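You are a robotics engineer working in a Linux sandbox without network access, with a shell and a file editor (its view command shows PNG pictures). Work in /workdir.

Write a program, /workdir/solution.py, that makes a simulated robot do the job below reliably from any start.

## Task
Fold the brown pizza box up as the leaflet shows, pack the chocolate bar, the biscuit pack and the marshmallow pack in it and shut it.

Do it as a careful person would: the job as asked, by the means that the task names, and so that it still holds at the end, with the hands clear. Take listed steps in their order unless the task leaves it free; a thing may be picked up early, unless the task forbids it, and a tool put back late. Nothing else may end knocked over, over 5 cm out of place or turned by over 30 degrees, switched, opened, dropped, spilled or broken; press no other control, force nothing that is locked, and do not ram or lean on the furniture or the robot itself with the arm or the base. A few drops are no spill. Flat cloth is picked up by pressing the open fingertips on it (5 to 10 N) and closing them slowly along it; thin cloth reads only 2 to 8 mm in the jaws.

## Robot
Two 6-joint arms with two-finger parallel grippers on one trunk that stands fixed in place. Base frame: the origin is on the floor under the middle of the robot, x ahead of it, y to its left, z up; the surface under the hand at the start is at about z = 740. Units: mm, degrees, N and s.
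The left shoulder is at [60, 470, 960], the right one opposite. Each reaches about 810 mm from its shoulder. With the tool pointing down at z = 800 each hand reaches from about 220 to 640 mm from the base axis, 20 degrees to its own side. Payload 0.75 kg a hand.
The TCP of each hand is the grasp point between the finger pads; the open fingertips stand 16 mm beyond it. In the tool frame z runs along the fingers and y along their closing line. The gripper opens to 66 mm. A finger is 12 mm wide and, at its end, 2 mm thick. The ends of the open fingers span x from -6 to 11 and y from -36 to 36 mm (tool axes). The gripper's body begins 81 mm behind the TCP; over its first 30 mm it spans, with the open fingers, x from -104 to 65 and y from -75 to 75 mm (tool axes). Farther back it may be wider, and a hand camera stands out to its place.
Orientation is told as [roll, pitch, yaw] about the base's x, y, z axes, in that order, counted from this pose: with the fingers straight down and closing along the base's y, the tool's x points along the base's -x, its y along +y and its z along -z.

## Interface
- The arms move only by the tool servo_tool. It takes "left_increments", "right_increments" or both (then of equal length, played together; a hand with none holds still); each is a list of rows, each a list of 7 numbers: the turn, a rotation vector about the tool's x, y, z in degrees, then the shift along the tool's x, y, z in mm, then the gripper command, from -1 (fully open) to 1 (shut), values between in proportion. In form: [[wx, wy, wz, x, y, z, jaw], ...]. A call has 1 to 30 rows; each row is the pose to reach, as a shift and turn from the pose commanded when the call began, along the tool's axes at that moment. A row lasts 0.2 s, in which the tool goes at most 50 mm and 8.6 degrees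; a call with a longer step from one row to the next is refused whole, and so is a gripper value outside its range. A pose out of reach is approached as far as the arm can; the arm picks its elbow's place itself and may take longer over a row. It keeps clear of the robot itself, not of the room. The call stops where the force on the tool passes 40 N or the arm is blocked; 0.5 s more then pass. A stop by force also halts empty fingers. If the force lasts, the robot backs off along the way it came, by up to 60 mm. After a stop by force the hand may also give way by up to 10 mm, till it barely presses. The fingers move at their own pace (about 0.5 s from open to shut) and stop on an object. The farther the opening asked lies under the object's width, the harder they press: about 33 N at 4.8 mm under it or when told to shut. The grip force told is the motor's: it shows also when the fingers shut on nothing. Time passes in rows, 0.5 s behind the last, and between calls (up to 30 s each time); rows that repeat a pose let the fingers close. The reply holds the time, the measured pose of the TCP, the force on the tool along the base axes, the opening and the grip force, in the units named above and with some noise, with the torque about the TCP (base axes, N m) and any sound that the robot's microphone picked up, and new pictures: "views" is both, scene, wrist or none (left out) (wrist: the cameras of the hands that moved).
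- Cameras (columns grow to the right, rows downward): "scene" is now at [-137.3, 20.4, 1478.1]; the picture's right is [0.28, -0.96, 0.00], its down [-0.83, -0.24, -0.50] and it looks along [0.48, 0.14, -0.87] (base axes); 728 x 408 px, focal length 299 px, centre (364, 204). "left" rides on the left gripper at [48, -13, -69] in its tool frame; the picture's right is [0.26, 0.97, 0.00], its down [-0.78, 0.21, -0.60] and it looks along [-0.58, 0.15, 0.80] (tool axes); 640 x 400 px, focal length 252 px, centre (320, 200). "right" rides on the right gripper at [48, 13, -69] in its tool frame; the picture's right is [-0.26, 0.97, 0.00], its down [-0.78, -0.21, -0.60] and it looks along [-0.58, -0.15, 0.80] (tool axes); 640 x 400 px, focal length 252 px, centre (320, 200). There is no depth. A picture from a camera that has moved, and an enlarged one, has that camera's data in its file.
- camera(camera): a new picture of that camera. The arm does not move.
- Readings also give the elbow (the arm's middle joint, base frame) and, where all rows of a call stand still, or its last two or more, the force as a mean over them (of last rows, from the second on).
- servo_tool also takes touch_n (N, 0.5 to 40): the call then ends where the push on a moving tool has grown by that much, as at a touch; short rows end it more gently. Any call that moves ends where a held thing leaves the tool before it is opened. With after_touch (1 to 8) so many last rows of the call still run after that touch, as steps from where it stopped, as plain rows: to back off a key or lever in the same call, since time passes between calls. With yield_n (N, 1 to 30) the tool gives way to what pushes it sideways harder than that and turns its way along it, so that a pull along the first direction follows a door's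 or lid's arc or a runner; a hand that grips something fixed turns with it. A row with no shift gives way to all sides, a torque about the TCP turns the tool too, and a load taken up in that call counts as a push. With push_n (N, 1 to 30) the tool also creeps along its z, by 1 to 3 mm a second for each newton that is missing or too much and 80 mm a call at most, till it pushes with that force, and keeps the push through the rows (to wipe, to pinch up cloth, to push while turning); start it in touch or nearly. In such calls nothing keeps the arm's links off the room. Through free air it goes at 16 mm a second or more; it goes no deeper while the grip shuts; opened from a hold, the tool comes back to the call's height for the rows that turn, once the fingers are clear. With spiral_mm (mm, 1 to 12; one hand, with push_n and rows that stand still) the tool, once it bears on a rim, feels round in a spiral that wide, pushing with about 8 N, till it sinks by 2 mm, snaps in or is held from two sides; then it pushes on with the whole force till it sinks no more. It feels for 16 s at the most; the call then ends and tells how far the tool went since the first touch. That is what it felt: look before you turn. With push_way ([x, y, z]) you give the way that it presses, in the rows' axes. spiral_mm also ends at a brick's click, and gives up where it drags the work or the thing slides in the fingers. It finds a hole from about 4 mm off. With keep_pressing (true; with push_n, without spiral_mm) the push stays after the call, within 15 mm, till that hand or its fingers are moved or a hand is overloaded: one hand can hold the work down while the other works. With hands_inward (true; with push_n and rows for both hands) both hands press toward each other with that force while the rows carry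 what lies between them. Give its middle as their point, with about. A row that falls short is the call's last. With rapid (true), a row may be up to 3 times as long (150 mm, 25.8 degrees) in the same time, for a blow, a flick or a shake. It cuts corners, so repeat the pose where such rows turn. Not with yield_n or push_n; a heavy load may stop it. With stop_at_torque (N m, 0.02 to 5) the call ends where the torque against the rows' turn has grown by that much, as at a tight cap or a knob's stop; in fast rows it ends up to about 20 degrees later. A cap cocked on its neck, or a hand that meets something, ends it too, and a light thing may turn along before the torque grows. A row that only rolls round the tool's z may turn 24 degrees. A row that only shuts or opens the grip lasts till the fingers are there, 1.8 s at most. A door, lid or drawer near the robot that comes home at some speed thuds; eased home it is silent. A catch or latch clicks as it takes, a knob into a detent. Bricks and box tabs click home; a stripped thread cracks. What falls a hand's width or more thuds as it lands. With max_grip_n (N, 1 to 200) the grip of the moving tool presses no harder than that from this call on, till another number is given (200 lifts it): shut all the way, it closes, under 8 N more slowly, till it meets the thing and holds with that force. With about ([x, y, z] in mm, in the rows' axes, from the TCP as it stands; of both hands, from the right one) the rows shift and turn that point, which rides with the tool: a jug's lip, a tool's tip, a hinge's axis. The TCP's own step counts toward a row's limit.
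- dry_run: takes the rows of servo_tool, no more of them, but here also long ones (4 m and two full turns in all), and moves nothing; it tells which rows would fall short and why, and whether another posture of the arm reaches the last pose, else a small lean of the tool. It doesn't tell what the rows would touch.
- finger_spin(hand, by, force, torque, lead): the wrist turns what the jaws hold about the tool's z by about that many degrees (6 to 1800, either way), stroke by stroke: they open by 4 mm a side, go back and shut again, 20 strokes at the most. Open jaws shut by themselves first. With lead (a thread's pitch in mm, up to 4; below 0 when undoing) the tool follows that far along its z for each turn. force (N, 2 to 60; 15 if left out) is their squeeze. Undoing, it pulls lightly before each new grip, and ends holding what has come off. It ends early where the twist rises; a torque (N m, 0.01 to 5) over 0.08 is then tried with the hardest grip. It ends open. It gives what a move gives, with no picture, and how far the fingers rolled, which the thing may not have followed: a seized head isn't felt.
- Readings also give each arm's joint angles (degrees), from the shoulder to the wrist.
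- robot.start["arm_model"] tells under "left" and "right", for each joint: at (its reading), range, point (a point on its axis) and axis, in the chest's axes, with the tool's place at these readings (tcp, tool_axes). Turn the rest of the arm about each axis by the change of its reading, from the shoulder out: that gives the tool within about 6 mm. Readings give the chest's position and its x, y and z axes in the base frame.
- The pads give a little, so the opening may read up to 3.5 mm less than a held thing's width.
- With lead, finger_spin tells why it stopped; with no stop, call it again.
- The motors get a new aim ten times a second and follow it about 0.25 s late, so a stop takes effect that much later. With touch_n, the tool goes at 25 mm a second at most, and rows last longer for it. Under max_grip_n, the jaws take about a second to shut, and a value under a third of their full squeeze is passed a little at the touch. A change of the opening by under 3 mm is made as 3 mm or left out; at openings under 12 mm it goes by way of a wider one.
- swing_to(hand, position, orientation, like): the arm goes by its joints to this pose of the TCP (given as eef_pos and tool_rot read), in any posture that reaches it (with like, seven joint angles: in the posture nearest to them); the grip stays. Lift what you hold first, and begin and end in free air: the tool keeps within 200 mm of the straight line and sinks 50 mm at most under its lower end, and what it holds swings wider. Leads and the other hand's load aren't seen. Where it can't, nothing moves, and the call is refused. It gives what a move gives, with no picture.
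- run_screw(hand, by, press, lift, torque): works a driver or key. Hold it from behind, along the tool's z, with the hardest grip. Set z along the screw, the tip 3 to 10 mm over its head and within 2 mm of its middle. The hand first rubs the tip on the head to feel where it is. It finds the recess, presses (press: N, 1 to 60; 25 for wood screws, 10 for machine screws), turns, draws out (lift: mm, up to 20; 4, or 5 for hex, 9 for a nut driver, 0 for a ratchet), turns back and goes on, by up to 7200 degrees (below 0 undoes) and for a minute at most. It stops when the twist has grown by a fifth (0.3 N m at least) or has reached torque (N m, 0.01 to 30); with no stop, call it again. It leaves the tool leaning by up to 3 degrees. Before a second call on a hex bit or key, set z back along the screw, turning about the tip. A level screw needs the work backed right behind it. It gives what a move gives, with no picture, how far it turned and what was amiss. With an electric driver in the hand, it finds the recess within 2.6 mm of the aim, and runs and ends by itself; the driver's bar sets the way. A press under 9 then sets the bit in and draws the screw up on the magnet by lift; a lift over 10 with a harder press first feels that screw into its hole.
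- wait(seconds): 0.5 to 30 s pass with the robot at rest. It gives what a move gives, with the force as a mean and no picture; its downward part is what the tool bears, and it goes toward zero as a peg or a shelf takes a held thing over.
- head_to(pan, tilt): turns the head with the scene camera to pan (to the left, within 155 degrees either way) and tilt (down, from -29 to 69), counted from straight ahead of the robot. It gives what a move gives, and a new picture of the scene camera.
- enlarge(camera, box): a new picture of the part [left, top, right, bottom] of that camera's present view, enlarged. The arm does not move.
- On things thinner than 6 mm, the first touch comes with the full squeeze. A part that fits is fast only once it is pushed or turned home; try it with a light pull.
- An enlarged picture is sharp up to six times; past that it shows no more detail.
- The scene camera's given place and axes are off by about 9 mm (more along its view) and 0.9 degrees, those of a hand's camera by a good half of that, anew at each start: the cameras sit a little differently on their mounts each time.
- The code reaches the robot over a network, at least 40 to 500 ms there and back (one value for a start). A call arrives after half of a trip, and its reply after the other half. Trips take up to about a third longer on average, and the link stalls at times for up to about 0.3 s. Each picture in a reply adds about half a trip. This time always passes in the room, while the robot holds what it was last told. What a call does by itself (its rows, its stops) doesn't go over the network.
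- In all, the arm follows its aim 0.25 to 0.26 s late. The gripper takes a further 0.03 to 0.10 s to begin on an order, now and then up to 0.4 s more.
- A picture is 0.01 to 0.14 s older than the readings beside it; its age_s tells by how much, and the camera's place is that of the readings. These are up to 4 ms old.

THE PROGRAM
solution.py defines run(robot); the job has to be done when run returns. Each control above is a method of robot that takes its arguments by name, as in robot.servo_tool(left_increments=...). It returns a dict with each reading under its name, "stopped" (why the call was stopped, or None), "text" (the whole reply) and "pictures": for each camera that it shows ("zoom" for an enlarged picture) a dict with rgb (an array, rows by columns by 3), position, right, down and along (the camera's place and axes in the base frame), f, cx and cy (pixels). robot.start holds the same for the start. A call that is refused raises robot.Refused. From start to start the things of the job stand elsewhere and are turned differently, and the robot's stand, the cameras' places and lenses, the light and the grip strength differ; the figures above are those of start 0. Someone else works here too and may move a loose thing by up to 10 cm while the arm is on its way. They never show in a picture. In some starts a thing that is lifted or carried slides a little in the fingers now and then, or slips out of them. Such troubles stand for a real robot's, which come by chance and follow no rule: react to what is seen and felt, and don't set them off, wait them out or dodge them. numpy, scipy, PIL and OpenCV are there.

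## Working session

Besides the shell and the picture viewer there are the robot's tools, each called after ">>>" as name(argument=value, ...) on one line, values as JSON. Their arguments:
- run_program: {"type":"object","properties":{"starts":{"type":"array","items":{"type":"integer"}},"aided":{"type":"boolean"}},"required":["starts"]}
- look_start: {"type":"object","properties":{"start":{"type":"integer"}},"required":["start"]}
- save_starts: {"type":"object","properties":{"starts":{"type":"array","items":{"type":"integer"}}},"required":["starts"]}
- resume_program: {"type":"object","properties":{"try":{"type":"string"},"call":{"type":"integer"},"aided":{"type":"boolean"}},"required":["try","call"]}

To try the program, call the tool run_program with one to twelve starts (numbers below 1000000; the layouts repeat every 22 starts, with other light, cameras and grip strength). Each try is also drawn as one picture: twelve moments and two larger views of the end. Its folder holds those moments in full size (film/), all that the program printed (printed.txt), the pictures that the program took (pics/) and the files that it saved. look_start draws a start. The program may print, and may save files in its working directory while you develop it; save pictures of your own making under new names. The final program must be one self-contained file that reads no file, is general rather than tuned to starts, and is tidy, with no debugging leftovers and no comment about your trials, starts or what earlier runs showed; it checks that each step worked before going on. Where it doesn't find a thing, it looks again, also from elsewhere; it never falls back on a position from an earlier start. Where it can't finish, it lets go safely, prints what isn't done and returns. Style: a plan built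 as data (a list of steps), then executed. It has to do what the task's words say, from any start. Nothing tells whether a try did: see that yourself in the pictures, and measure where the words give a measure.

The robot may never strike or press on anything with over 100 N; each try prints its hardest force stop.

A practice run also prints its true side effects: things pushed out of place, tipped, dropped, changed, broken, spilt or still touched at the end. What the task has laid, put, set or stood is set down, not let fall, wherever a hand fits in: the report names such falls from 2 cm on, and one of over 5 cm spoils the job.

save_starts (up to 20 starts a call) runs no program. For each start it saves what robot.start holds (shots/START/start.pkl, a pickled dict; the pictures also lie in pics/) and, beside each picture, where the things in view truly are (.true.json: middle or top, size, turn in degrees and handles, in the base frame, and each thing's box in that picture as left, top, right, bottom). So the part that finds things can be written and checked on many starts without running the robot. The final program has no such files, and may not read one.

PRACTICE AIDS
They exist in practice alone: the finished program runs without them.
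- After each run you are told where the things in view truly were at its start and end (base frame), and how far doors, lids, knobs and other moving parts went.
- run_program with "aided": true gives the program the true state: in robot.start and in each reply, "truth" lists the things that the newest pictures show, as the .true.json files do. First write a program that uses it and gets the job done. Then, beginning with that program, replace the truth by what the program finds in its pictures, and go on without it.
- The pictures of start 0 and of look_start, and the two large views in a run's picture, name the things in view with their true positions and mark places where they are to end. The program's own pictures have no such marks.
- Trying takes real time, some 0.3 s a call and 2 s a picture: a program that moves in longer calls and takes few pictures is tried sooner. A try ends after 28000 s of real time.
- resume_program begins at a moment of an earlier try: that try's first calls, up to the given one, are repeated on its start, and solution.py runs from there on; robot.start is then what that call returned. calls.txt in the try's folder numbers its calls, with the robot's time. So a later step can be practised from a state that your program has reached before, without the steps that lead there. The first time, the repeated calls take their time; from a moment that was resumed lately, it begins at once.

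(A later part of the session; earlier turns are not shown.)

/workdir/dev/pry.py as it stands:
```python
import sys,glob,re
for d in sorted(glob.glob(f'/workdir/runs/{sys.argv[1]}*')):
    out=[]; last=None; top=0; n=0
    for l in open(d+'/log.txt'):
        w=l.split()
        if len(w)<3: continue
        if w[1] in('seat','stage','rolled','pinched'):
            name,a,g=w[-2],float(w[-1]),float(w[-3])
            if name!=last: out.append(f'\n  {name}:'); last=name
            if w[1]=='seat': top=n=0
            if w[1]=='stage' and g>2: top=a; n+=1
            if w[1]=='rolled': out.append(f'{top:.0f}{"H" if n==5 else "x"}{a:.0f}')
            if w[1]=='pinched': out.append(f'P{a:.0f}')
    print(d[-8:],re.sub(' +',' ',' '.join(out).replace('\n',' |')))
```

```bash
cd /workdir; cat src/d_eye.py src/c_card.py
```

```text
# --------------------------------------------------------------------------------------------- seeing

class View:
    """A picture with its camera's data (a hand camera's in the tool frame) and the readings of the arms."""

    def __init__(self, camera, picture, reply):
        self.camera, self.rgb = camera, np.asarray(picture['rgb'])
        self.size = np.array(self.rgb.shape[1::-1])
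        self.f, self.centre = picture['f'], np.array([picture['cx'], picture['cy']]) - .5
        self.p = np.array(picture['position'], float)
        self.C = Rotation.from_matrix(np.c_[picture['right'], picture['down'], picture['along']]).as_matrix()
        self.q = {hand: joints_of(hand, *read_pose(reply, hand)) for hand in HANDS}
        self.widths = {hand: reply[hand + '_grip_width'] for hand in HANDS}
        self.open = camera in HANDS and self.widths[camera] > 65.3
        if camera in HANDS:
            p, R = read_pose(reply, camera)
            self.p, self.C = R.T @ (self.p - p), R.T @ self.C
        self.smooth = cv2.GaussianBlur(self.rgb.astype(np.float32), (0, 0), .8) + 6
        red, self.green, blue = cv2.split(self.smooth)
        self.redness, self.blueness = np.log(red / self.green), np.log(blue / self.green)
        self.brown = 2 * red - self.green - blue
        self.tone = np.clip(np.minimum(self.redness, -.04 - self.blueness) / .08, -1, 1)    # 1 on card, -1 off it
        self.hidden = np.zeros(2 * self.size[::-1], np.uint8)

    def project(self, pose, points):
        d = (points - pose[0]) @ pose[1]
        return self.centre + self.f * d[..., :2] / np.maximum(d[..., 2:], 1)

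    def normals(self, pose, points, ways):
        uv = self.project(pose, points)
        n = (self.project(pose, points + .2 * ways) - uv)[:, ::-1] * [1, -1]
        return uv, n / (np.linalg.norm(n, axis=1)[:, None] + 1e-9)

    @staticmethod
    def sample(image, uv):
        uv = np.float32(uv)
        return cv2.remap(image, uv[..., 0], uv[..., 1], cv2.INTER_LINEAR)

    def profiles(self, image, uv, n, steps):
        line = uv[:, None] + n[:, None] * steps[:, None]
        return np.mean([self.sample(image, line + o * n[:, None, ::-1] * [1, -1]) for o in (-1.5, 0, 1.5)], 0)

    def silhouette(self, pose, hulls):
        """Convex pieces as this camera should see them, drawn at twice the picture's size."""
        mask = np.zeros(2 * self.size[::-1], np.uint8)
        for Q in hulls:
            depth = (Q - pose[0]) @ pose[1][:, 2] - 20
            a, b = np.nonzero((depth[:, None] > 0) & (depth <= 0))
            Q = np.vstack([Q[depth > 0], Q[a] + (Q[b] - Q[a]) * (depth[a] / (depth[a] - depth[b]))[:, None]])
            if len(Q) > 2:
                cv2.fillConvexPoly(mask, cv2.convexHull(np.int32(self.project(pose, Q) * 8 + 2)), 1, shift=2)
        return mask

    def card_edges(self, pose, frames, reach):
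        """Matches the outline of the blank with steps from card to table: samples, normals, places found."""
        mask, points = self.silhouette(pose, card_hulls(frames)), place(frames, EDGE_PANEL, EDGE_POINT)
        uv, n = self.normals(pose, points, place(frames, EDGE_PANEL, EDGE_POINT + EDGE_WAY) - points)

        def covered(d, mask=mask):
            at = np.clip(np.round((uv + n * d) * 2 + .5), 0, 2 * self.size - 1).astype(int)
            return mask[at[:, 1], at[:, 0]] > 0
        n *= np.where(covered(3), -1, 1)[:, None]
        seen = np.nonzero(((points - pose[0]) @ pose[1][:, 2] > 30) & (uv > 6).all(1) & (uv < self.size - 7).all(1)
                          & covered(-2) & ~(covered(1) | covered(3) | covered(5) | covered(0, self.hidden)))[0]
        uv, n, self.expected = uv[seen], n[seen], len(seen)
        if not len(seen):
            return seen, n, uv
        steps = np.arange(-reach - 4, reach + 4.1, .5)
        tone = self.profiles(self.tone, uv, n, steps)
        total, k, rows = np.cumsum(tone, 1), np.arange(8, len(steps) - 8), np.arange(len(seen))
        score = np.minimum(total[:, k - 1] - total[:, k - 8], total[:, k] - total[:, k + 7]) / 7
        score *= (tone[:, k] > 0) & (tone[:, k + 1] <= 0)
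        best = np.argmax((score > .2) * (1.5 - abs(steps[k]) / reach + .3 * score), 1)
        uv = uv + n * steps[k[best], None]
        fall = -np.diff(self.profiles(self.brown, uv, n, np.arange(-4, 3.1, .5)))
        fall = np.maximum(fall - .4 * fall.max(1)[:, None], 0) + 1e-6
        uv += n * (fall @ np.arange(-3.75, 3, .5) / fall.sum(1))[:, None]
        found = (score[rows, best] > .2) & (self.sample(self.hidden, 2 * uv[None])[0] == 0)
        return seen[found], n[found], uv[found]

    def finger_normals(self, mount):
        uv, n = self.normals(mount, FINGER_POINT, FINGER_WAY)
        return uv, n * np.sign(((uv - self.project(mount, FINGER_INSIDE)) * n).sum(1))[:, None]

    def finger_edges(self, mount, reach=4):
        uv, n = self.finger_normals(mount)
        steps = np.arange(-reach - 1, reach + 1.1, .25)
        light = self.profiles(self.green, uv, n, steps)
        rise = light[:, 8:] - light[:, :-8]
        weight = np.maximum(rise - .6 * rise.max(1)[:, None], 0)
        shift = (weight * steps[4:-4]).sum(1) / (weight.sum(1) + 1e-9)
        found = np.nonzero(rise.max(1) > 25)[0]
        return found, n[found], (uv + n * shift[:, None])[found]

    def find_fingers(self):
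        """The shift of the camera on its mount at which the open fingertips are where the picture has them."""
        n = self.finger_normals((self.p, self.C))[1]
        grid = np.stack(np.meshgrid(*[np.arange(-r, r + .1) for r in (12, 11, 18)]), -1).reshape(-1, 1, 3)
        uv = self.project((self.p, self.C), FINGER_POINT - grid)
        light = np.log(self.green)
        contrast = np.clip(self.sample(light, uv + 2.5 * n) - self.sample(light, uv - 2.5 * n), -.6, .6)
        return grid[contrast.mean(1).argmax(), 0]


class Eye:
    """One running estimate, with its covariance, of all that the pictures tell.

    It holds the scene camera's error, each arm's joint offsets and camera mount, the pose of the box
    and the angle of each crease.
    """
    ERROR = {'scene': np.arange(0, 6), 'left': np.arange(6, 18), 'right': np.arange(18, 30)}
    BOX, ANGLES = np.arange(30, 33), np.arange(33, 33 + len(NAMES))

    def __init__(self):
        arm = [1.2, .7, .7, 2, 2, 2, 4, 4, 7, .4, .4, .4]
        spread = np.array([6, 6, 12, .7, .7, .7] + 2 * arm + [.01] * (3 + len(NAMES)))
        self.x, self.P = np.zeros(len(spread)), np.diag(spread ** 2)
        self.mounted, self.limp, self.card = set(), set(), {}

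    def state(self):
        return self.x.copy(), self.P.copy(), set(self.mounted)

    def restore(self, state):
        self.x, self.P, self.mounted = (part.copy() for part in state)

    def offsets(self, hand):
        return self.x[self.ERROR[hand][:6]]

    def box(self, x=None):
        cx, cy, yaw = (self.x if x is None else x)[self.BOX]
        return np.array([cx, cy, TABLE]), turn(Z * yaw)

    def box_hulls(self):
        origin, B = self.box()
        return [hull @ B.T + origin for hull in card_hulls(panel_frames(self.x[self.ANGLES]))]

    def index(self, name):
        return self.ANGLES[NAMES.index(name)]

    def angle(self, name):
        return self.x[self.index(name)]

    def doubt(self, name):
        return self.P[self.index(name), self.index(name)] ** .5

    def expect(self, name, angle, spread):
        self.forget([self.index(name)], [angle], [spread])

    def forget(self, indices, values, spreads):
        self.x[indices], self.P[indices], self.P[:, indices] = values, 0, 0
        self.P[indices, indices] = np.square(spreads)

    def loosen(self, shift, yaw):
        """Allows for the box, and the panels that hang in the air, having moved."""
        self.P[self.BOX, self.BOX] += np.square([shift, shift, yaw])
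        for name in self.limp:
            self.P[self.index(name), self.index(name)] += 25

    def mount(self, view, x):
        e = x[self.ERROR[view.camera]]
        return view.p + e[6:9], turn(e[9:]) @ view.C

    def camera(self, view, x=None):
        """Where the camera of a view truly is, in the base frame."""
        x = self.x if x is None else x
        e = x[self.ERROR[view.camera]]
        if view.camera == 'scene':
            return view.p + view.C @ e[:3], view.C @ turn(e[3:])
        (p, R), (pm, C) = chain(view.camera, view.q[view.camera] + e[:6])[:2], self.mount(view, x)
        return p + R @ pm, R @ C

    def scene(self, view, x):
        """The camera in the box frame and the panels' frames; x ends with this picture's own small error."""
        (p, C), (origin, B) = self.camera(view, x), self.box(x)
        return (B.T @ (p + x[-6:-3] - origin), B.T @ turn(x[-3:]) @ C), panel_frames(x[self.ANGLES])

    def hide_arms(self, view):
        hulls = [hull for hand in HANDS for k, hull in enumerate(arm_hulls(hand, view.q[hand] + self.offsets(hand), view.widths[hand]))
                 if hand != view.camera or k < 2] + [block((0, -600, PLATE[1] - 10), (PLATE[0], 600, PLATE[1]))]
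        view.hidden = cv2.dilate(view.silhouette(self.camera(view), hulls), np.ones((17, 17)))

    def update(self, view, reaches=(14, 8, 4, 3), slack=1.):
        """Fits the estimate to a picture; gives the share of the box's outline that matches."""
        if view.open and view.camera not in self.mounted:
            self.forget(self.ERROR[view.camera][6:9], view.find_fingers(), [2, 2, 3])
            self.mounted.add(view.camera)
        self.hide_arms(view)
        own = slack * np.array([.3] * 3 + [.1] * 3) * (1 if view.camera in HANDS else .1)
        prior = np.r_[self.x, np.zeros(6)]
        known = np.diag(np.r_[self.x * 0, own ** -2])
        known[:-6, :-6] = np.linalg.inv(self.P)
        x, free = prior.copy(), np.r_[self.ERROR[view.camera], self.BOX, self.ANGLES, -6:0]
        for reach in reaches:
            seen, normal, goal = view.card_edges(*self.scene(view, x), reach)
            tips = view.finger_edges(self.mount(view, x)) if view.open else None

            def misses(x):
                pose, frames = self.scene(view, x)
                miss = ((view.project(pose, place(frames, EDGE_PANEL[seen], EDGE_POINT[seen])) - goal) * normal).sum(1)
                if tips:
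                    uv = view.project(self.mount(view, x), FINGER_POINT[tips[0]])
                    miss = np.r_[miss, ((uv - tips[2]) * tips[1]).sum(1)]
                return miss
            start, first = x, misses(x)
            J = np.zeros((len(first), len(x)))
            for i in free:
                J[:, i] = (misses(x + .01 * np.eye(len(x))[i]) - first) / .01
            for scale in np.geomspace(reach / 2, max(reach / 6, .7), 5):
                miss = first + J @ (x - start)
                weight = (1 + (miss / scale) ** 2) ** -2 / (6.3 * scale)
                A = known + J.T @ (J * weight[:, None])
                x = x - np.linalg.solve(A, J.T @ (weight * miss) + known @ (x - prior))
        self.x, self.P = x[:-6], np.linalg.inv(A)[:-6, :-6]
        share = (abs(miss[:len(seen)]) < 1.5).sum() / max(10, view.expected)
        self.share = share  # DEV
        card = (view.silhouette(self.camera(view), self.box_hulls()) > view.hidden)[::2, ::2] & (view.tone > .5)
        if share > .4 and card.sum() > 2000:
            self.card[view.camera] = np.median(view.redness[card]), np.median(view.blueness[card])
        self.last = view, x, goal, miss[:len(seen)]  # DEV
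        return share

    def flutes(self, view, name, angles):
        """The angle, among these, at which the panel's cut edge shows its flutes best; None if it shows at none."""
        ends = np.c_[CUT_EDGES[name], [CARD / 2] * 2]
        points = np.linspace(*ends, int(np.linalg.norm(ends[1] - ends[0])))
        light, x, ripple = np.log(view.smooth.sum(2)), np.r_[self.x, np.zeros(6)], []
        for x[self.index(name)] in angles:
            pose, frames = self.scene(view, x)
            uv = view.project(pose, place(frames, [NAMES.index(name)] * len(points), points))[None]
            line, seen = view.sample(light, uv)[0], view.sample(view.hidden, 2 * uv)[0] == 0
            swing = np.minimum(abs(line - cv2.blur(line, (1, 9))[:, 0]), .2)
            ripple.append((swing * seen).sum() / max(seen.sum(), 20))
        ripple = np.array(ripple)
        weight = np.maximum(ripple - .6 * ripple.max(), 0) * (abs(angles - angles[ripple.argmax()]) < 8)
        self.ripple = ripple  # DEV
        if ripple.max() > max(.055, 4 * np.median(ripple)):
            return weight @ angles / weight.sum()

    def overlap(self, view, x):
        """How much of the box's outline, as it should be seen, is filled with card."""
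        pose, frames = self.scene(view, np.r_[x, np.zeros(6)])
        return (view.tone * (view.silhouette(pose, card_hulls(frames)) > view.hidden)[::2, ::2]).sum()

    def search(self, view, names, shift):
        """Tries the box in many places and these creases at many angles, for a start from which a fit succeeds."""
        self.hide_arms(view)
        steps = [([self.index(name)], np.arange(*SWING.get(name, (-5, 125)), 5.)[:, None], 0) for name in names]
        if {'back', 'lid'} <= set(names):
            steps.insert(0, ([self.index('back'), self.index('lid')], np.mgrid[0:91:10, -10:91:10].reshape(2, -1).T, 0))
        steps += [([i], np.linspace(-span, span, 13)[:, None], 1) for i, span in zip(self.BOX, (shift, shift, shift / 4))]
        for _ in range(3):
            for i, values, relative in steps:
                tries = np.tile(self.x, (len(values) + 1, 1))
                tries[1:, i] = values + relative * self.x[i]
                self.x = max(tries, key=lambda x: self.overlap(view, x) - view.f / 2400 * abs(x[i] - self.x[i]).sum())
        for name in names:
            self.expect(name, self.angle(name), max(5, self.doubt(name)))

    def table_map(self, view, image, height=0., cell=4.):
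        """A picture laid on the table: rows along the base's x from 100, columns along y from -600."""
        x, y = np.meshgrid(np.arange(100, 900, cell), np.arange(-600, 600, cell), indexing='ij')
        return view.sample(image, view.project(self.camera(view), np.dstack([x, y, x * 0 + TABLE + height])))

    def find_box(self, view, turns):
        """Seeks the box all over the table, folded as it is thought to be and turned by these angles; gives the fit, up to 1."""
        self.hide_arms(view)
        card = (view.redness > 0) & (view.redness < .33) & (view.blueness < -.1) & (view.blueness > -.55)
        seen = self.table_map(view, np.float32((card * 1. - (view.redness < -.1)) * (view.hidden[::2, ::2] == 0)), CARD)
        lens, hulls = self.camera(view)[0] - self.box()[0] - CARD * Z, card_hulls(panel_frames(self.x[self.ANGLES]))
        best = (-np.inf,)
        for yaw in self.x[self.BOX[2]] + turns:
            shape = np.zeros((201, 201), np.uint8)
            for hull in hulls:
                rays = hull @ turn(Z * yaw).T - CARD * Z - lens
                shadow = lens[:2] - rays[:, :2] * lens[2] / rays[:, 2:]
                cv2.fillConvexPoly(shape, cv2.convexHull(np.int32(np.round(shadow[:, ::-1] / 4 + 100))), 1)
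            kernel = np.float32(2. * shape - cv2.dilate(shape, np.ones((9, 9))))
            score = cv2.filter2D(seen, -1, kernel, borderType=cv2.BORDER_CONSTANT) / abs(kernel).sum()
            row, column = np.unravel_index(score.argmax(), score.shape)
            best = max(best, (score.max(), 100 + 4 * row, -600 + 4 * column, yaw))
        self.forget(self.BOX, best[1:], [20, 20, 4])
        return best[0]

    def pack_colour(self, view, name, inside=False):
        """For each pixel on the table or inside the tray: 1 if it has the colour of that pack, -1 if that of the ground, else 0."""
        self.hide_arms(view)
        red, blue = view.redness - self.card[view.camera][0], view.blueness - self.card[view.camera][1]
        (low, high), (origin, B) = PACKS[name][1], self.box()
        if inside:
            ground = abs(blue - red) < .1
            shown = view.silhouette(self.camera(view), [block((-89, -89, 54), (89, 89, 54)) @ B.T + origin]) > 0
        else:
            ground = (red < -.14) & (red + blue < 0)
            shown = cv2.dilate(view.silhouette(self.camera(view), self.box_hulls()), np.ones((7, 7))) == 0
        colour = np.where(ground, -1, (low < blue - red) & (blue - red < high) & (red > -.12))
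        return np.float32(colour * (shown > view.hidden)[::2, ::2])

    def seek_pack(self, view, name, inside=False):
        """The place that is most like that pack: x, y, yaw."""
        seen, best = self.table_map(view, self.pack_colour(view, name, inside), 12), (-np.inf,)
        grid = np.dstack(np.mgrid[-24:25, -24:25]) * 4.
        for yaw in range(0, 180, 6):
            beyond = (abs(grid @ turn(Z * yaw)[:2, :2]) - np.array(PACKS[name][0][:2]) / 2).max(2)
            within, around = beyond < 0, (beyond > 10) & (beyond < 26)
            score = cv2.filter2D(seen, -1, np.float32(2 * within / within.sum() - around / around.sum()), borderType=cv2.BORDER_CONSTANT)
            row, column = np.unravel_index(score.argmax(), score.shape)
            best = max(best, (score.max(), 100 + 4 * row, -600 + 4 * column, yaw))
        return np.array(best[1:], float)

    def fit_pack(self, view, name, pose=None, inside=False):
        """Shifts a pack's outline till it covers most of its colour; gives the pose and how well it fits, up to 1."""
        colour, camera = self.pack_colour(view, name, inside), self.camera(view)
        pose = self.seek_pack(view, name, inside) if pose is None else pose

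        def cover(pose):
            mask = (view.silhouette(camera, [pack_hull(name, pose, CARD * inside)]) > view.hidden)[::2, ::2]
            return colour[mask].sum(), mask.sum()
        for step in (12, 8, 5, 3, 3, 2, 1, 1, .5):
            for way in (turn(Z * pose[2]) * [1, 1, .7]).T:
                pose = max((pose + k * step * way for k in (0, -1, 1)), key=lambda pose: cover(pose)[0])
        return pose, cover(pose)[0] / max(cover(pose)[1], 250)
# ------------------------------------------------------------------------------------------ the blank

def mirror(points, sx=1, sy=1):
    return [(x * sx, y * sy) for x, y in points]


def across(*points):
    return list(points) + mirror(points[::-1], -1)


CARD = 3.
SIDES = {'right': 1, 'left': -1}
EAR = [(94.5, 93.2), (141.1, 93.2), (141.1, 132), (131.3, 152.4), (94.5, 152.4)]
WING = [(87.3, 151.5), (103.5, 161), (118.5, 177), (127, 192), (130.5, 207), (130.5, 306.5), (87.3, 323)]
TAB = [(34, -201), (67.5, -201), (66.5, -206), (35, -206)]
# Each panel: the panel it hangs on, a point of its crease, the way it lies from there, its flat outlines.
# The floor's angle is how far the tray is rocked up about the back wall's crease.
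PANELS = {
    'floor': (None, (0, 96.7), (0, -1), [across((93, -96.6), (93, 96.7))]),
    'front': ('floor', (0, -96.6), (0, -1), [across((93.5, -96.6), (93.5, -147.7))]),
    'rim': ('front', (0, -147.7), (0, -1), [across((89.5, -147.7), (89.5, -154.2))]),
    'inner': ('rim', (0, -154.2), (0, -1), [across((89.4, -154.2), (86.8, -202.3)), TAB, mirror(TAB, -1)]),
    'back': ('floor', (0, 96.7), (0, 1), [across((92.5, 96.7), (92.5, 147.5))]),
    'lid': ('back', (0, 147.5), (0, 1), [across((87.3, 147.5), (87.3, 331))]),
    'flap': ('lid', (0, 331), (0, 1), [across((83.2, 331), (71, 372.7))])}
for _side, _sign in SIDES.items():
    PANELS[_side + ' side'] = ('floor', (91.5 * _sign, 0), (_sign, 0),
                               [mirror([(91.5, -93.2), (143, -93.2), (143, 93.2), (91.5, 93.2)], _sign)])
    PANELS[_side + ' front ear'] = (_side + ' side', (0, -93.2), (0, -1), [mirror(EAR, _sign, -1)])
    PANELS[_side + ' back ear'] = (_side + ' side', (0, 93.2), (0, 1), [mirror(EAR, _sign)])
    PANELS[_side + ' wing'] = ('lid', (87.3 * _sign, 0), (_sign, 0), [mirror(WING, _sign)])
NAMES = list(PANELS)
# A stretch of the cut edge that faces up when a panel stands: its ends on the flat blank.
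CUT_EDGES = {}
for _side, _sign in SIDES.items():
    for _part, _ends in (('side', [(143, -85), (143, 85)]), ('front ear', [(141.1, -103), (141.1, -131)]),
                         ('back ear', [(141.1, 103), (141.1, 131)]), ('wing', [(130.5, 210), (130.5, 303)])):
        CUT_EDGES[f'{_side} {_part}'] = mirror(_ends, _sign)
SWING = {name: (-60, 110) for name in NAMES if 'ear' in name} | {'lid': (-25, 95), 'back': (0, 95), 'front': (0, 95), 'rim': (0, 95)}
OUTLINES = [(i, np.array(points, float)) for i, name in enumerate(NAMES) for points in PANELS[name][3]]


def panel_frames(angles):
    """For each panel, the rotation and shift from the flat blank to the box frame (angles: one a panel)."""
    R, t = {None: np.eye(3)}, {None: np.zeros(3)}
    for (name, (parent, crease, way, _)), angle in zip(PANELS.items(), angles):
        crease, fold = np.array([*crease, CARD / 2]), turn(np.array([way[1], -way[0], 0]) * angle)
        R[name], t[name] = R[parent] @ fold, R[parent] @ (crease - fold @ crease) + t[parent]
    return np.array([R[name] for name in NAMES]), np.array([t[name] for name in NAMES])


def card_hulls(frames):
    return [np.vstack([np.c_[points, np.full(len(points), z)] for z in (0, CARD)]) @ frames[0][i].T + frames[1][i]
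            for i, points in OUTLINES]


def edge_samples(step=5.):
    """Points on the edges of both faces of each panel: their panels, flat places and edge directions."""
    rows = []
    for i, points in OUTLINES:
        for a, b in zip(points, np.roll(points, -1, 0)):
            count = max(1, int(np.linalg.norm(b - a) / step))
            rows += [[i, *(a + (k + .5) / count * (b - a)), z, *unit(b - a), 0] for k in range(count) for z in (0, CARD)]
    rows = np.array(rows)
    return rows[:, 0].astype(int), rows[:, 1:4], rows[:, 4:]


EDGE_PANEL, EDGE_POINT, EDGE_WAY = edge_samples()


def place(frames, panels, points):
    return np.einsum('nij,nj->ni', frames[0][panels], points) + frames[1][panels]


def on_panel(name, point, angles):
    """Where a point of the flat blank lies when the creases named stand at these angles."""
    return place(panel_frames([angles.get(k, 0.) for k in NAMES]), [NAMES.index(name)], np.array([point], float))[0]


# Each pack: its length, width and height, and the range of its hue (blue over red, counted from the card's).
PACKS = {'chocolate bar': ((125, 40, 17), (.36, 9)), 'biscuit pack': ((125, 42, 22), (-9, .12)),
         'marshmallow pack': ((125, 44, 22), (.12, .36))}


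def pack_hull(name, pose, height=0.):
    length, width, tall = PACKS[name][0]
    return block((-length / 2, -width / 2, 0), (length / 2, width / 2, tall)) @ turn(Z * pose[2]).T + [*pose[:2], TABLE + height]


def finger_samples():
    """Points on the outline of the open fingertips (tool frame), edge directions and points inside."""
    rows = []
    for s in (-1, 1):
        near, far = np.array([8.8, 33.3 * s, 17.]), np.array([-1.5, 33.3 * s, 17.])
        for start, way, spots in ((near, far - near, np.linspace(.2, .8, 6)),
                                  (far, np.array([-.14, 0, -1]), np.linspace(2, 10, 5)),
                                  (near, np.array([.2, .46 * s, -1]), np.linspace(2, 14, 7))):
            rows += [[start + u * way, unit(way), (near + far) / 2 - 10 * Z] for u in spots]
    return np.array(rows).transpose(1, 0, 2)


FINGER_POINT, FINGER_WAY, FINGER_INSIDE = finger_samples()
```

```bash
cd /workdir; cat dev/hooks.py dev/run.py dev/all.py; cat src/b_arm.py; ls runs | tail -20
```

```text
import pickle, traceback, base64
np.set_printoptions(precision=1, suppress=True, linewidth=220)
SHORT = {'front wall': 'front', 'wall top': 'rim', 'inner wall': 'inner', 'back wall': 'back', 'right lid wing': 'right wing', 'left lid wing': 'left wing', 'lid flap': 'flap', 'front flap': 'flap', 'tuck flap': 'flap'}
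def abbr(k): return ''.join(w[0] for w in k.split()) if ' ' in k else k
class Dev:
    def __init__(s): s.done = set(); s.n = 0; s.things = {}; s.f = open('log.txt', 'w'); s.fake = s.torque = False; s.reply = None
    def called(s, r):
        s.n += 1; t = r.get('truth')
        for x in (t['things'] if isinstance(t, dict) else t) if t else []:
            k = x['name'].replace('brown pizza box ', ''); s.things[SHORT.get(k, k)] = x
        heard = [l[:200] for l in r.get('text', '').split('\n') if l.strip() and not re.match(r'(time_s|left_|right_|chest|head pan|(left|right) joints allow|stopped)', l)] if 'left_eef_pos' in r else []
        if heard: s.log('   TEXT', heard)
        if r.get('stopped'): s.log('   STOP', r['stopped'][:120])
    def log(s, *a): print(s.n, *a, file=s.f); s.f.flush()
    def true(s, k): return s.things['brown pizza box']['tilt'] if k == 'floor' and s.things else s.things[k]['now'] if k in s.things else np.nan
    def state(s, job, tag=''):
        e = job.eye; b = s.things.get('brown pizza box')
        s.log(tag, 'box', e.x[e.BOX], round(getattr(e, 'share', 0), 2), *([b['centre'], b['yaw'] % 360, b['tilt']] if b else []), ' '.join(f'{abbr(k)} {e.angle(k):.0f}~{e.doubt(k):.0f}/{s.true(k):.0f}' for k in NAMES if (abs(e.angle(k)) > 1 or abs(s.true(k)) > 1) and not abs(e.angle(k) - 90) + abs(s.true(k) - 90) < 3))
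    def hand(s, job, h, tag='', *panels):
        o, B = job.eye.box(); p, R = job.arms.pose(h); w = job.arms.width(h); g = job.arms.goal[h]
        s.log(tag, h[0], *[np.int32(np.round(B.T @ (p + R @ [low_corner(B.T @ R), k * w / 2, TIP_Z] - o))) for k in (-1, 1)], 'F', np.int32(B.T @ job.arms.force(h)), *(['T', np.int32(100 * B.T @ job.arms.torque(h))] if s.torque else []), 'w', w, 'g', job.arms.reply[h + '_grasp_force'], *[f'{abbr(k)} {s.true(k):.1f}' for k in panels]); s.save(job, f's{s.n:03d}')
    def trouble(s, job):
        e = traceback.format_exc(); s.log('TROUBLE', ' '.join(re.findall(r'line \d+, in (\w+)', e)), e.strip().split('\n')[-1][:200]); [s.hand(job, h, 'exc') for h in HANDS]; s.state(job)
    def keep(s, job, camera, picture, options):
        pic = dict(picture, rgb=cv2.imencode('.png', np.asarray(picture['rgb']))[1])
        pickle.dump(dict(camera=camera, picture=pic, reply={k: v for k, v in job.arms.reply.items() if k not in ('pictures', 'truth')}, options=options, things=s.things,
                         eye={a: b for a, b in vars(job.eye).items() if a != 'last'}), open(f'v{s.n:03d}_{camera}.pkl', 'wb'))
    def pack(s, k): t = s.things.get(k); return np.array([*t['centre'][:2], t['yaw']]) if t else None
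    def packed(s, name):
        s.done.add(name); t = s.things.get(name); b = s.things.get('brown pizza box')
        if t and b: s.log('packed', turn(-Z * b['yaw']) @ (np.array(t['centre']) - b['centre']), wrap(t['yaw'] - b['yaw']), t.get('tilt'))
    def look(s, job, h): job.arms.call('camera', camera=h)
    def draw(s, job):
        if s.fake: return
        view, x, goal, miss = job.eye.last; im = np.uint8(255 * (view.rgb / 255.) ** .7).copy(); pose, fr = job.eye.scene(view, x); im[view.hidden[::2, ::2] > 0, 2] |= 64
        for i, P in OUTLINES:
            Q = np.c_[P, np.full(len(P), 1.5)] @ fr[0][i].T + fr[1][i]
            if ((Q - pose[0]) @ pose[1][:, 2] > 10).all(): cv2.polylines(im, [np.int32(view.project(pose, Q) * 4)], True, (255, 0, 255), 1, cv2.LINE_AA, 2)
        for u, m in zip(goal, miss): cv2.circle(im, tuple(np.int32(u + .5).tolist()), 1, (255, 255, 0) if abs(m) < 1.5 else (255, 0, 0), -1)
        cv2.imwrite(f'fit{s.n:03d}_{view.camera}.jpg', im[:, :, ::-1])
    def save(s, job, k):
        if s.fake: return
        d = dict(n=s.n, things=s.things, eye={a: b for a, b in vars(job.eye).items() if a != 'last'}, goal={h: vars(g) for h, g in job.arms.goal.items()}, arms={a: getattr(job.arms, a) for a in ('sent', 'q', 'way')},
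                 job={a: b for a, b in vars(job).items() if a not in ('eye', 'arms') and not isinstance(b, View)})
        pickle.dump(d, open(f'ck{k:02d}.pkl' if isinstance(k, int) else k + '.pkl', 'wb'))
    def load(s, job, blob):
        d = pickle.loads(base64.b64decode(blob)); s.n = d['n']; s.things = d['things']; vars(job.eye).update(d['eye']); vars(job.arms).update(d['arms']); vars(job).update(d['job'])
        job.arms.goal = {h: Goal(**g) for h, g in d['goal'].items()}
DEV = Dev()
AID = False
def run(robot):
    DEV.fake = robot.fake_box if type(robot).__name__ == 'Fake' else False; DEV.n = -1; DEV.called(robot.start)
    job = Job(robot); first = 0
    if DEV.fake: DEV.things = robot.things
    if RESUME:
        first = RESUME[0] + 1; DEV.load(job, RESUME[1]); DEV.fake and type(robot).resume(robot, job); job.overview = job.view = View('scene', job.arms.call('camera', camera='scene')['pictures']['scene'], job.arms.reply)
    try:
        for k, step in list(enumerate(PLAN))[first:]:
            DEV.step = k; DEV.log('==', k, step[0], 't', job.arms.reply['time_s'])
            if not perform(robot, job, *step): DEV.log('GAVE UP'); break
            DEV.state(job, f'ck{k}'); DEV.save(job, k)
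    except Exception:
        DEV.trouble(job); print('EXC', traceback.format_exc().strip().split('\n')[-1][:80])
    DEV.log('END t', job.arms.reply['time_s'])

# ---------------------------------------------------------------------------------------------- arms

SHOULDER = {'left': np.array([60., 470, 960]), 'right': np.array([60., -470, 960])}
PLATE = 170., 880.                                      # front edge and top of the plate that bears the arms
UPPER_ARM, FOREARM, HAND = 305.9, 300., 199.8
DOWN = np.diag([-1., 1, -1])
FLANGE = np.array([[0., 0, 1], [0, 1, 0], [-1, 0, 0]])
STIFFNESS = np.array([3.2, 7., 4.6, 1.1, 1.9, .6])      # N m per degree
PLAY = np.array([.13, .71, .37, .12, .16, .15])         # how far friction keeps each joint behind its aim
TIP_X, TIP_Z = 3.7, 16.5                                # middle of a fingertip's edge in the tool frame


def joints_of(hand, p, R):
    """Joint angles of the elbow-up posture."""
    W = p - HAND * R[:, 2] - SHOULDER[hand]
    D = min(np.linalg.norm(W), UPPER_ARM + FOREARM - 1)
    rise = np.arctan2(W[2], np.hypot(*W[:2])) + np.arccos((UPPER_ARM ** 2 + D * D - FOREARM ** 2) / (2 * UPPER_ARM * D))
    bend = np.arccos((D * D - UPPER_ARM ** 2 - FOREARM ** 2) / (2 * UPPER_ARM * FOREARM))
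    q = np.degrees([np.arctan2(W[1], W[0]), -rise, bend])
    Q = (turn(Z * q[0]) @ turn(Y * (q[1] + q[2]))).T @ R @ FLANGE.T
    wrist = [np.arctan2(Q[1, 0], -Q[2, 0]), np.arccos(np.clip(Q[0, 0], -1, 1)), np.arctan2(Q[0, 1], Q[0, 2])]
    return np.r_[q, np.degrees(wrist)]


def chain(hand, q):
    """The tool's place and axes, and a point and the axis of each joint."""
    p, R, points, axes = SHOULDER[hand], np.eye(3), [], []
    for angle, axis, length in zip(q, (Z, Y, Y, X, Y, X), (0, UPPER_ARM, FOREARM, 0, 0, HAND)):
        R = R @ turn(axis * angle)
        points.append(p)
        axes.append(R @ axis)
        p = p + length * R[:, 0]
    return p, R @ FLANGE, np.array(points), np.array(axes)


def block(low, high):
    return np.array([[x, y, z] for x in (low[0], high[0]) for y in (low[1], high[1]) for z in (low[2], high[2])], float)


def gripper_blocks(lens):
    return [block((-32, -75, -115), (28, 75, -81)), block((-32, -30, -230), (32, 30, -115)),
            block((-108, -24, -150), (-30, 24, -98)), block((30, lens - 12, -100), (66, lens + 12, -62))]


BLOCKS = {'left': gripper_blocks(-13), 'right': gripper_blocks(13)}
GRIPPER = {hand: np.vstack(BLOCKS[hand]) for hand in HANDS}
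SKIN = {hand: np.vstack([(part[:, None] + part).reshape(-1, 3) / 2 for part in BLOCKS[hand]]) for hand in HANDS}


def arm_hulls(hand, q, width):
    """The arm as convex pieces, each given by its corners (base frame)."""
    p, R, points, _ = chain(hand, q)
    parts = [np.vstack([block((-2, s * width / 2, 17), (9.5, s * (width / 2 + 1), 17)),
                        block((-26, s * width / 2, -81), (35, s * (width / 2 + 28), -45))]) for s in (-1, 1)]
    link = block((-38,) * 3, (38,) * 3)
    return ([part @ R.T + p for part in parts + BLOCKS[hand]]
            + [np.vstack([link + points[k], link + points[k + 1]]) for k in (1, 2)])


def read_pose(reply, hand):
    return (np.array(reply[hand + '_eef_pos'], float),
            Rotation.from_euler('xyz', reply[hand + '_tool_rot'], degrees=True).as_matrix() @ DOWN)


072_start51
072_start59
072_start63
072_start68
072_start79
073_start44
073_start51
073_start59
073_start63
073_start68
074_start23
074_start25
074_start26
074_start27
074_start28
074_start31
074_start32
074_start33
074_start36
074_start42
```

```bash
cd /workdir; python3 dev/pry.py 074; awk '/== 17/,0' runs/074_start28/log.txt | sed 's/  */ /g; s/\[ /[/g' | cut -c1-170
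```

```text
_start23  | rs: 40H16 57H27 P88 | ls: 17x2 41H17 59H30 P82 | inner: 23x12 30x22 46x33 40x33 41x33 44x33 41x33 0x33 44x33 45x33 40x33 41x33 41x33 47x33 47x33 41x33 40x33 42x33 0x33 P72 | flap: 41H17 P88 | lw: 24x6 47H21 P89 | rw: 15x3 45H19 P88 | lw: 45H88
_start25  | rs: 25x13 54H25 48H27 P89 | ls: 24x7 46H20 43x29 0x29 P89 | inner: 41H17 P75 | flap: 42H17 P88 | lw: 27x9 50H23 P90 | rw: 27x18 61H29 P90 | lw: 61H91
_start26  | rs: 24x8 49H22 47x29 39x29 38x29 0x29 P77 | ls: 23x5 46H19 61H29 P88 | inner: 40H16 P75 | flap: 42H17 P88 | lw: 22x8 49H22 P88 | rw: 43H18 P88 | lw: 43H88
_start27  | rs: 41H17 59H29 P87 | ls: 25x6 47H21 45x29 0x30 P89 | inner: 41H17 P72 | flap: 41H17 P88 | lw: 26x8 49H23 P89 | rw: 42H18 P87 | lw: 42H91
_start28  | rs: 40H17 59H27 P87 | ls: 26x8 48H21 66H33 P88 | inner: 35H13 P78 | flap: 41H17 P87 | lw: 22x8 49H22 P89 | rw: 42H18 P88 | lw: 42H99
_start31  | rs: 43H18 60H30 P88 | ls: 26x10 52H24 69H35 P83 | inner: 40H16 P74 | flap: 41H17 P88 | lw: 29x13 54H25 P90 | rw: 42H19 P88 | lw: 42H92
_start32  | rs: 40H16 58H28 P88 | ls: 23x5 46H20 61H30 P89 | inner: 40H16 P75 | flap: 42H17 P88 | lw: 28x9 50H22 P89 | rw: 44H20 P88 | lw: 44H93
_start33  | rs: 40H16 58H28 P87 | ls: 24x6 46H21 64H32 P86 | inner: 40H16 P72 | flap: 42H18 P88 | lw: 23x6 47H21 P89 | rw: 28x15 59H29 P90 | lw: 59H89
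_start36  | rs: 41H18 60H30 P87 | ls: 40H16 58H28 P88 | inner: 40H17 P74 | flap: 42H17 P54 P87 | lw: 29x11 53H25 P90 | rw: 26x8 50H23 P88 | lw: 50H93
_start42  | rs: 41H16 58H28 P90 | ls: 40H15 57H27 P89 | inner: 21x13 34x22 47x28 37x28 43x28 0x28 0x28 42x28 0x28 0x28 36x28 56H29 P70 | flap: 42H18 P88 | lw: 28x10 49H22 P89 | rw: 47H21 P88 | lw: 47H91
527 == 17 shut the lid and tuck its flap in t 1159.3
530 style (50, 1) [19.2 -0.9]
533 over r [-35 -8 110] [31 -8 110] F [4 4 1] w 66.0 g 0.1 back 90.5 lid 60.3 flap 51.0 rw 97.5 lw 98.8
535 swung box [431.3 -32.7 174.6] 0.93 [432.0, -29.0, 741.0] 175.0 0 rim 90~1/84 inner 90~1/95 lid 60~1/60 flap 52~1/51 rbe 86~1/84 rw 97~1/98 lbe 84~0/84 lw 99~0/99
537 above l [0 -71 173] [0 -95 150] F [5 -2 0] w 33.0 g 0.0 back 90.5 lid 60.5 flap 51.0 rw 97.5 lw 98.8
539 taken l [-3 -70 140] [-3 -93 117] F [0 0 0] w 33.0 g 0.1 back 88.8 lid 67.1 flap 61.3 rw 97.5 lw 98.8
542 backed r [-34 114 35] [32 114 35] F [3 3 0] w 66.0 g 0.1 back 88.6 lid 67.4 flap 61.3 rw 97.5 lw 98.8
542 box [431.3 -33.1 174.4] 0.87 [432.0, -29.0, 741.0] 175.0 0 rim 90~1/84 inner 90~1/95 lid 67~1/67 flap 52~1/61 rbe 86~1/90 rw 97~1/98 lbe 84~0/90 lw 99~0/99
544 guided [0. 0. 0.] l [-2 -61 124] [-2 -85 100] F [-1 -2 1] w 33.3 g 0.1 back 85.5 lid 73.2 flap 80.6 rw 97.4 lw 98.6
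544 r [-34 112 36] [32 112 36] F [1 3 0] w 66.0 g 0.0
546 guided [2.2 1.2 -1. ] l [-1 -59 112] [-1 -83 89] F [1 -4 2] w 33.3 g 1.3 back 86.2 lid 78.9 flap 86.1 rw 97.4 lw 98.5
546 r [-35 111 37] [31 111 37] F [0 4 0] w 66.0 g 0.0
547 box [430.3 -34. 174.5] 0.97 [431.0, -30.0, 741.0] 175.0 0 rim 90~1/84 inner 90~1/95 back 87~0/86 lid 78~1/79 flap 94~8/86 rbe 86~1/89 rw 97~1/97 lbe 84~0/89 lw 99~0/9
549 guided [3.1 2.1 -1.3] l [-3 -60 105] [-2 -84 81] F [3 -5 1] w 33.7 g 1.4 back 86.4 lid 80.3 flap 88.8 rw 97.3 lw 98.5
549 r [-36 110 37] [30 110 37] F [0 3 0] w 66.0 g 0.0
550 box [430.4 -34.1 174.4] 0.96 [431.0, -30.0, 741.0] 175.0 0 rim 90~1/84 inner 90~1/95 back 87~1/86 lid 80~1/80 flap 94~8/89 rbe 86~1/89 rw 97~1/97 lbe 84~0/89 lw 99~0/
552 guided [5.7 5.1 -3.6] l [-3 -59 93] [-2 -82 70] F [0 -5 1] w 33.3 g 0.8 back 86.7 lid 83.2 flap 98.2 rw 97.2 lw 98.3
552 r [-37 110 38] [29 110 37] F [0 3 0] w 66.0 g 0.1
554 guided [8. 6.4 -3.8] l [0 -56 87] [0 -79 63] F [-1 -3 3] w 33.0 g 1.2 back 86.8 lid 83.0 flap 107.1 rw 97.2 lw 98.3
554 r [-37 110 38] [29 110 37] F [0 4 0] w 66.0 g 0.1
556 guided [8.2 3.7 -6.7] l [1 -54 85] [1 -77 60] F [4 -7 10] w 33.7 g 3.6 back 86.8 lid 83.4 flap 109.3 rw 97.2 lw 98.6
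556 r [-37 110 38] [29 110 37] F [0 5 0] w 66.0 g 0.1
558 rolled l [0 -50 85] [0 -104 62] F [-6 6 1] w 59.1 g 2.1 back 86.8 lid 83.2 flap 91.6 rw 97.2 lw 98.9
560 pressed l [1 -50 83] [-1 -104 58] F [9 -6 20] w 59.4 g 2.7 back 86.8 lid 83.7 flap 91.4 rw 97.2 lw 100.5
565 box [430.8 -34.6 174.4] 0.94 [431.0, -31.0, 741.0] 175.0 0 rim 90~1/84 inner 90~1/95 back 87~0/87 lid 84~0/84 rbe 86~1/89 rw 97~1/97 lbe 84~0/89 lw 99~0/108
569 pressed l [-4 -61 80] [-4 -61 80] F [4 -4 18] w 0.0 g 8.9 back 87.0 lid 85.4 flap 91.2 rw 97.2 lw 111.5
573 box [433.5 -37.8 174.1] 0.97 [434.0, -34.0, 741.0] 175.0 0 rim 90~1/84 inner 90~1/95 back 88~0/87 rbe 86~1/89 rw 97~1/97 lbe 84~0/89 lw 99~0/127
573 ck17 box [433.5 -37.8 174.1] 0.97 [434.0, -34.0, 741.0] 175.0 0 rim 90~1/84 inner 90~1/95 back 88~0/87 rbe 86~1/89 rw 97~1/97 lbe 84~0/89 lw 99~0/127
573 END t 1247.9
```

```bash
cd /workdir; awk '/== 17/,0' runs/074_start33/log.txt | sed 's/  */ /g; s/\[ /[/g' | cut -c1-170 | head -40
```

```text
488 == 17 shut the lid and tuck its flap in t 1276.8
491 style (50, 1) [24.7 -1. ]
494 over r [-35 -8 112] [31 -8 111] F [5 5 1] w 65.9 g 0.1 back 90.5 lid 60.5 flap 52.6 rw 95.1 lw 89.3
496 swung box [421. -43.5 178.9] 0.94 [419.0, -43.0, 741.0] 179.0 0 rim 90~1/84 inner 90~1/95 lid 60~1/60 flap 54~1/53 rbe 86~1/86 rw 95~3/95
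498 above l [0 -73 170] [0 -97 147] F [5 -3 1] w 33.0 g 0.1 back 90.5 lid 60.6 flap 52.6 rw 95.1 lw 89.3
500 taken l [-2 -67 141] [-2 -90 118] F [1 0 1] w 33.0 g 0.1 back 89.7 lid 64.8 flap 61.0 rw 95.1 lw 89.3
503 backed r [-33 113 36] [33 113 36] F [4 3 0] w 65.9 g 0.0 back 89.4 lid 65.0 flap 61.0 rw 95.1 lw 89.3
503 box [420.9 -43.8 178.8] 0.86 [419.0, -43.0, 741.0] 179.0 0 rim 90~1/84 inner 90~1/95 lid 64~1/65 flap 54~1/61 rbe 86~1/90 rw 95~3/95
505 guided [0. 0. 0.] l [-3 -62 125] [-3 -85 101] F [0 -3 1] w 33.3 g 0.3 back 85.6 lid 72.1 flap 76.6 rw 95.1 lw 89.3
505 r [-33 112 37] [33 112 36] F [0 2 -1] w 65.9 g 0.1
507 guided [2.9 1.4 -2.1] l [-1 -58 114] [-1 -81 90] F [0 -3 1] w 33.6 g 1.1 back 86.4 lid 80.6 flap 66.4 rw 95.1 lw 89.3
507 r [-35 113 38] [31 112 38] F [0 4 -1] w 65.9 g 0.1
508 box [421.4 -45. 178.4] 0.87 [419.0, -45.0, 741.0] 179.0 0 rim 90~1/84 inner 90~1/95 back 88~1/86 lid 80~1/81 flap 94~8/66 rbe 86~1/89 rw 95~3/95
510 guided [5.1 0.5 -4.2] l [-1 -61 102] [-1 -84 78] F [2 -7 2] w 33.6 g 1.6 back 86.8 lid 84.2 flap 64.5 rw 94.8 lw 89.3
510 r [-36 112 38] [30 112 38] F [0 4 0] w 65.9 g 0.1
511 box [421.7 -46.1 178.3] 0.88 [419.0, -46.0, 741.0] 178.0 0 rim 90~1/84 inner 90~1/95 back 88~1/87 lid 83~1/84 flap 94~8/64 rbe 86~1/89 rw 95~3/95
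513 guided [7. 2.8 -3.1] l [-3 -61 94] [-3 -85 70] F [2 -8 2] w 33.6 g 1.7 back 87.0 lid 86.6 flap 55.0 rw 94.6 lw 89.3
513 r [-38 113 38] [28 113 38] F [0 6 0] w 65.9 g 0.0
515 guided [9. 6.2 -3.9] l [-4 -61 87] [-4 -85 63] F [4 -11 6] w 33.6 g 1.4 back 87.2 lid 89.0 flap 38.4 rw 94.5 lw 89.3
515 r [-39 115 38] [27 114 37] F [0 6 -1] w 65.9 g 0.1
517 guided [9. 8.4 -7.4] l [-8 -56 83] [-7 -78 59] F [1 -7 9] w 32.6 g 0.1 back 87.4 lid 91.1 flap 8.1 rw 94.2 lw 89.3
517 r [-42 118 38] [24 117 37] F [0 7 0] w 65.9 g 0.0
519 rolled l [-11 -55 79] [-11 -109 57] F [-3 2 0] w 57.9 g 0.0 back 90.5 lid 84.5 flap 30.7 rw 94.2 lw 89.3
521 pressed l [-3 -61 63] [-3 -114 40] F [2 -4 8] w 57.9 g 0.6 back 89.9 lid 86.8 flap 40.6 rw 94.2 lw 89.3
523 pressed l [-3 -61 62] [-3 -114 40] F [0 -2 13] w 57.9 g 0.1 back 90.1 lid 86.6 flap 40.7 rw 94.2 lw 89.3
528 box [427. -48.4 177.8] 0.85 [425.0, -48.0, 741.0] 178.0 0 rim 90~1/84 inner 90~1/95 back 52~1/50 lid 50~1/54 flap 90~3/38 rbe 86~1/86 rw 95~3/94
528 TROUBLE perform shut <run_path>.Failed: the lid does not stay shut
528 exc l [154 -396 241] [136 -451 241] F [-3 2 0] w 57.9 g 0.0
528 exc r [108 389 292] [129 327 292] F [-4 -1 1] w 65.9 g 0.1
528 box [427. -48.4 177.8] 0.85 [425.0, -48.0, 741.0] 178.0 0 rim 90~1/84 inner 90~1/95 back 52~1/50 lid 50~1/54 flap 60~8/38 rbe 86~1/86 rw 95~3/94
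533 style (62, 1) [51.7 53.1]
535 TEXT ['stops so far: 1, the hardest at 40 N']
535 STOP stopped in row 24 (right hand): the force on the tool passed its limit at 40 N (the readings are from after the stop); t
535 TROUBLE perform shut swing_lid move <run_path>.Stopped: a move ended early: stopped in row 24 (right hand): the force on the tool passed its limit at 40 N (the readin
535 exc l [-29 -131 27] [-29 -131 27] F [0 -1 0] w 0.0 g 0.1
535 exc r [-76 23 167] [-11 17 165] F [-4 -2 0] w 65.9 g 0.1
535 box [427.1 -48.3 177.9] 0.86 [463.0, -17.0, 741.0] 183.0 0 rim 90~1/84 inner 90~1/95 back 52~1/63 lid 53~1/61 flap 55~5/38 rbe 86~1/86 rw 95~3/94 lbe 89~0/101
536 TEXT ['stops so far: 1, the hardest at 40 N']
537 TEXT ['stops so far: 1, the hardest at 40 N']
538 TEXT ['stops so far: 1, the hardest at 40 N']
```

```bash
cd /workdir; ./S 074 'packed|inside' 120 | grep -v "inside.* 0\.[01][0-9]*$" | awk '{printf "%s%s", $0, (/^#/?"\n":" | ")} /marsh/{print ""}' | cut -c1-420; ls runs/074_start28/pics | tail -12; ls runs/074_start28/film
```

```text
# 074_start23
743 packed [-42.9 4.7 10. ] -90.0 0 | 743 inside chocolate bar [-42.6 4. ] 0.82 | 743 inside biscuit pack [-42.6 3.5] -0.05 | 755 packed [-5. 11. 13.] 90.0 0 | 755 inside biscuit pack [-2.3 10.6] 0.83 | 768 packed [44. 11. 13.] 90.0 0 | 768 inside marshmallow pack [43.8 10.2] 0.67 | 
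# 074_start25
490 packed [-40.9 4.7 10. ] -89.0 0 | 490 inside chocolate bar [-41.5 4.8] 0.81 | 490 inside biscuit pack [-41. 4.8] -0.05 | 502 packed [-5. 3. 13.] 91.0 0 | 502 inside biscuit pack [-1.6 1.7] 0.81 | 515 packed [44. 3. 13.] 90.0 0 | 515 inside marshmallow pack [43.1 2.3] 0.66 | 
# 074_start26
503 packed [-41.8 5.5 10. ] -90.0 0 | 503 inside chocolate bar [-42.2 6. ] 0.81 | 516 packed [-5.9 3.1 13. ] -89.0 0 | 516 inside biscuit pack [-0.3 1.3] 0.8 | 529 packed [44.1 1.5 13. ] -90.0 0 | 529 inside marshmallow pack [36.3 0.3] 0.68 | 
# 074_start27
500 packed [-42. 2.7 10. ] 91.0 0 | 500 inside chocolate bar [-41.7 2.5] 0.85 | 500 inside biscuit pack [-42.2 2.2] -0.04 | 513 packed [-2.9 3.1 13. ] -90.0 0 | 513 inside biscuit pack [1.1 1.8] 0.76 | 525 packed [44. 2.2 13. ] 90.0 0 | 525 inside marshmallow pack [38.7 1.1] 0.68 | 
# 074_start28
503 packed [-41.4 4.1 10. ] 92.0 0 | 503 inside chocolate bar [-41.1 3.5] 0.79 | 503 inside biscuit pack [-41.6 3.5] -0.08 | 515 packed [-14.3 2.8 13. ] 90.0 0 | 515 inside biscuit pack [-12.3 1.5] 0.81 | 527 packed [35.1 0.1 13. ] -90.0 0 | 527 inside marshmallow pack [26.5 -0.4] 0.72 | 
# 074_start31
439 packed [-41.9 3.7 10. ] 91.0 0 | 439 inside chocolate bar [-42.3 4. ] 0.81 | 439 inside biscuit pack [-42.4 3.5] -0.06 | 451 packed [-4. 2.1 13. ] 90.0 0 | 451 inside biscuit pack [-1.9 0.5] 0.79 | 464 packed [43. -0.8 13. ] -90.0 0 | 464 inside marshmallow pack [34.8 0.5] 0.67 | 
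# 074_start32
457 packed [-42. 9. 10.] -90.0 0 | 457 inside chocolate bar [-42.5 8.4] 0.8 | 457 inside biscuit pack [-44.9 -24. ] -0.01 | 470 packed [-6.2 9.9 13. ] 91.0 0 | 470 inside biscuit pack [-0.2 8.4] 0.84 | 482 packed [43. 7. 13.] -90.0 0 | 482 inside marshmallow pack [41.1 5.9] 0.71 | 
# 074_start33
464 packed [-41.1 4.3 10. ] -89.0 0 | 464 inside chocolate bar [-40.8 4.9] 0.84 | 464 inside biscuit pack [-40.8 4.4] -0.04 | 476 packed [-7. 0.9 13. ] 91.0 0 | 476 inside biscuit pack [-3.5 1.3] 0.81 | 488 packed [44. 2.8 13. ] -90.0 0 | 488 inside marshmallow pack [43.1 2.2] 0.67 | 
# 074_start36
482 packed [-41. 2.7 10. ] 90.0 0 | 482 inside chocolate bar [-41.7 2.5] 0.81 | 482 inside biscuit pack [-40.7 2.5] -0.06 | 494 packed [-5. 4. 13.] 90.0 0 | 494 inside biscuit pack [-2.1 4.3] 0.81 | 506 packed [44. 2. 13.] -89.0 0 | 506 inside marshmallow pack [44.4 2.3] 0.69 | 
# 074_start42
586 packed [-42. 2.7 10. ] 90.0 0 | 586 inside chocolate bar [-41.7 2. ] 0.79 | 586 inside biscuit pack [-41.4 1.5] -0.07 | 598 packed [-4. 3. 13.] 91.0 0 | 598 inside biscuit pack [-0.9 2.7] 0.86 | 611 packed [44. 4. 13.] -90.0 0 | 611 inside marshmallow pack [31.6 3.1] 0.68 | 
612_left.json
612_left.png
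614_left.json
614_left.png
619_zoom.json
619_zoom.png
621_zoom.json
621_zoom.png
623_left.json
623_left.png
627_zoom.json
627_zoom.png
00_0s.png
01_40s.png
02_85s.png
03_141s.png
04_211s.png
05_298s.png
06_428s.png
07_603s.png
08_786s.png
09_976s.png
10_1095s.png
11_1248s.png
```

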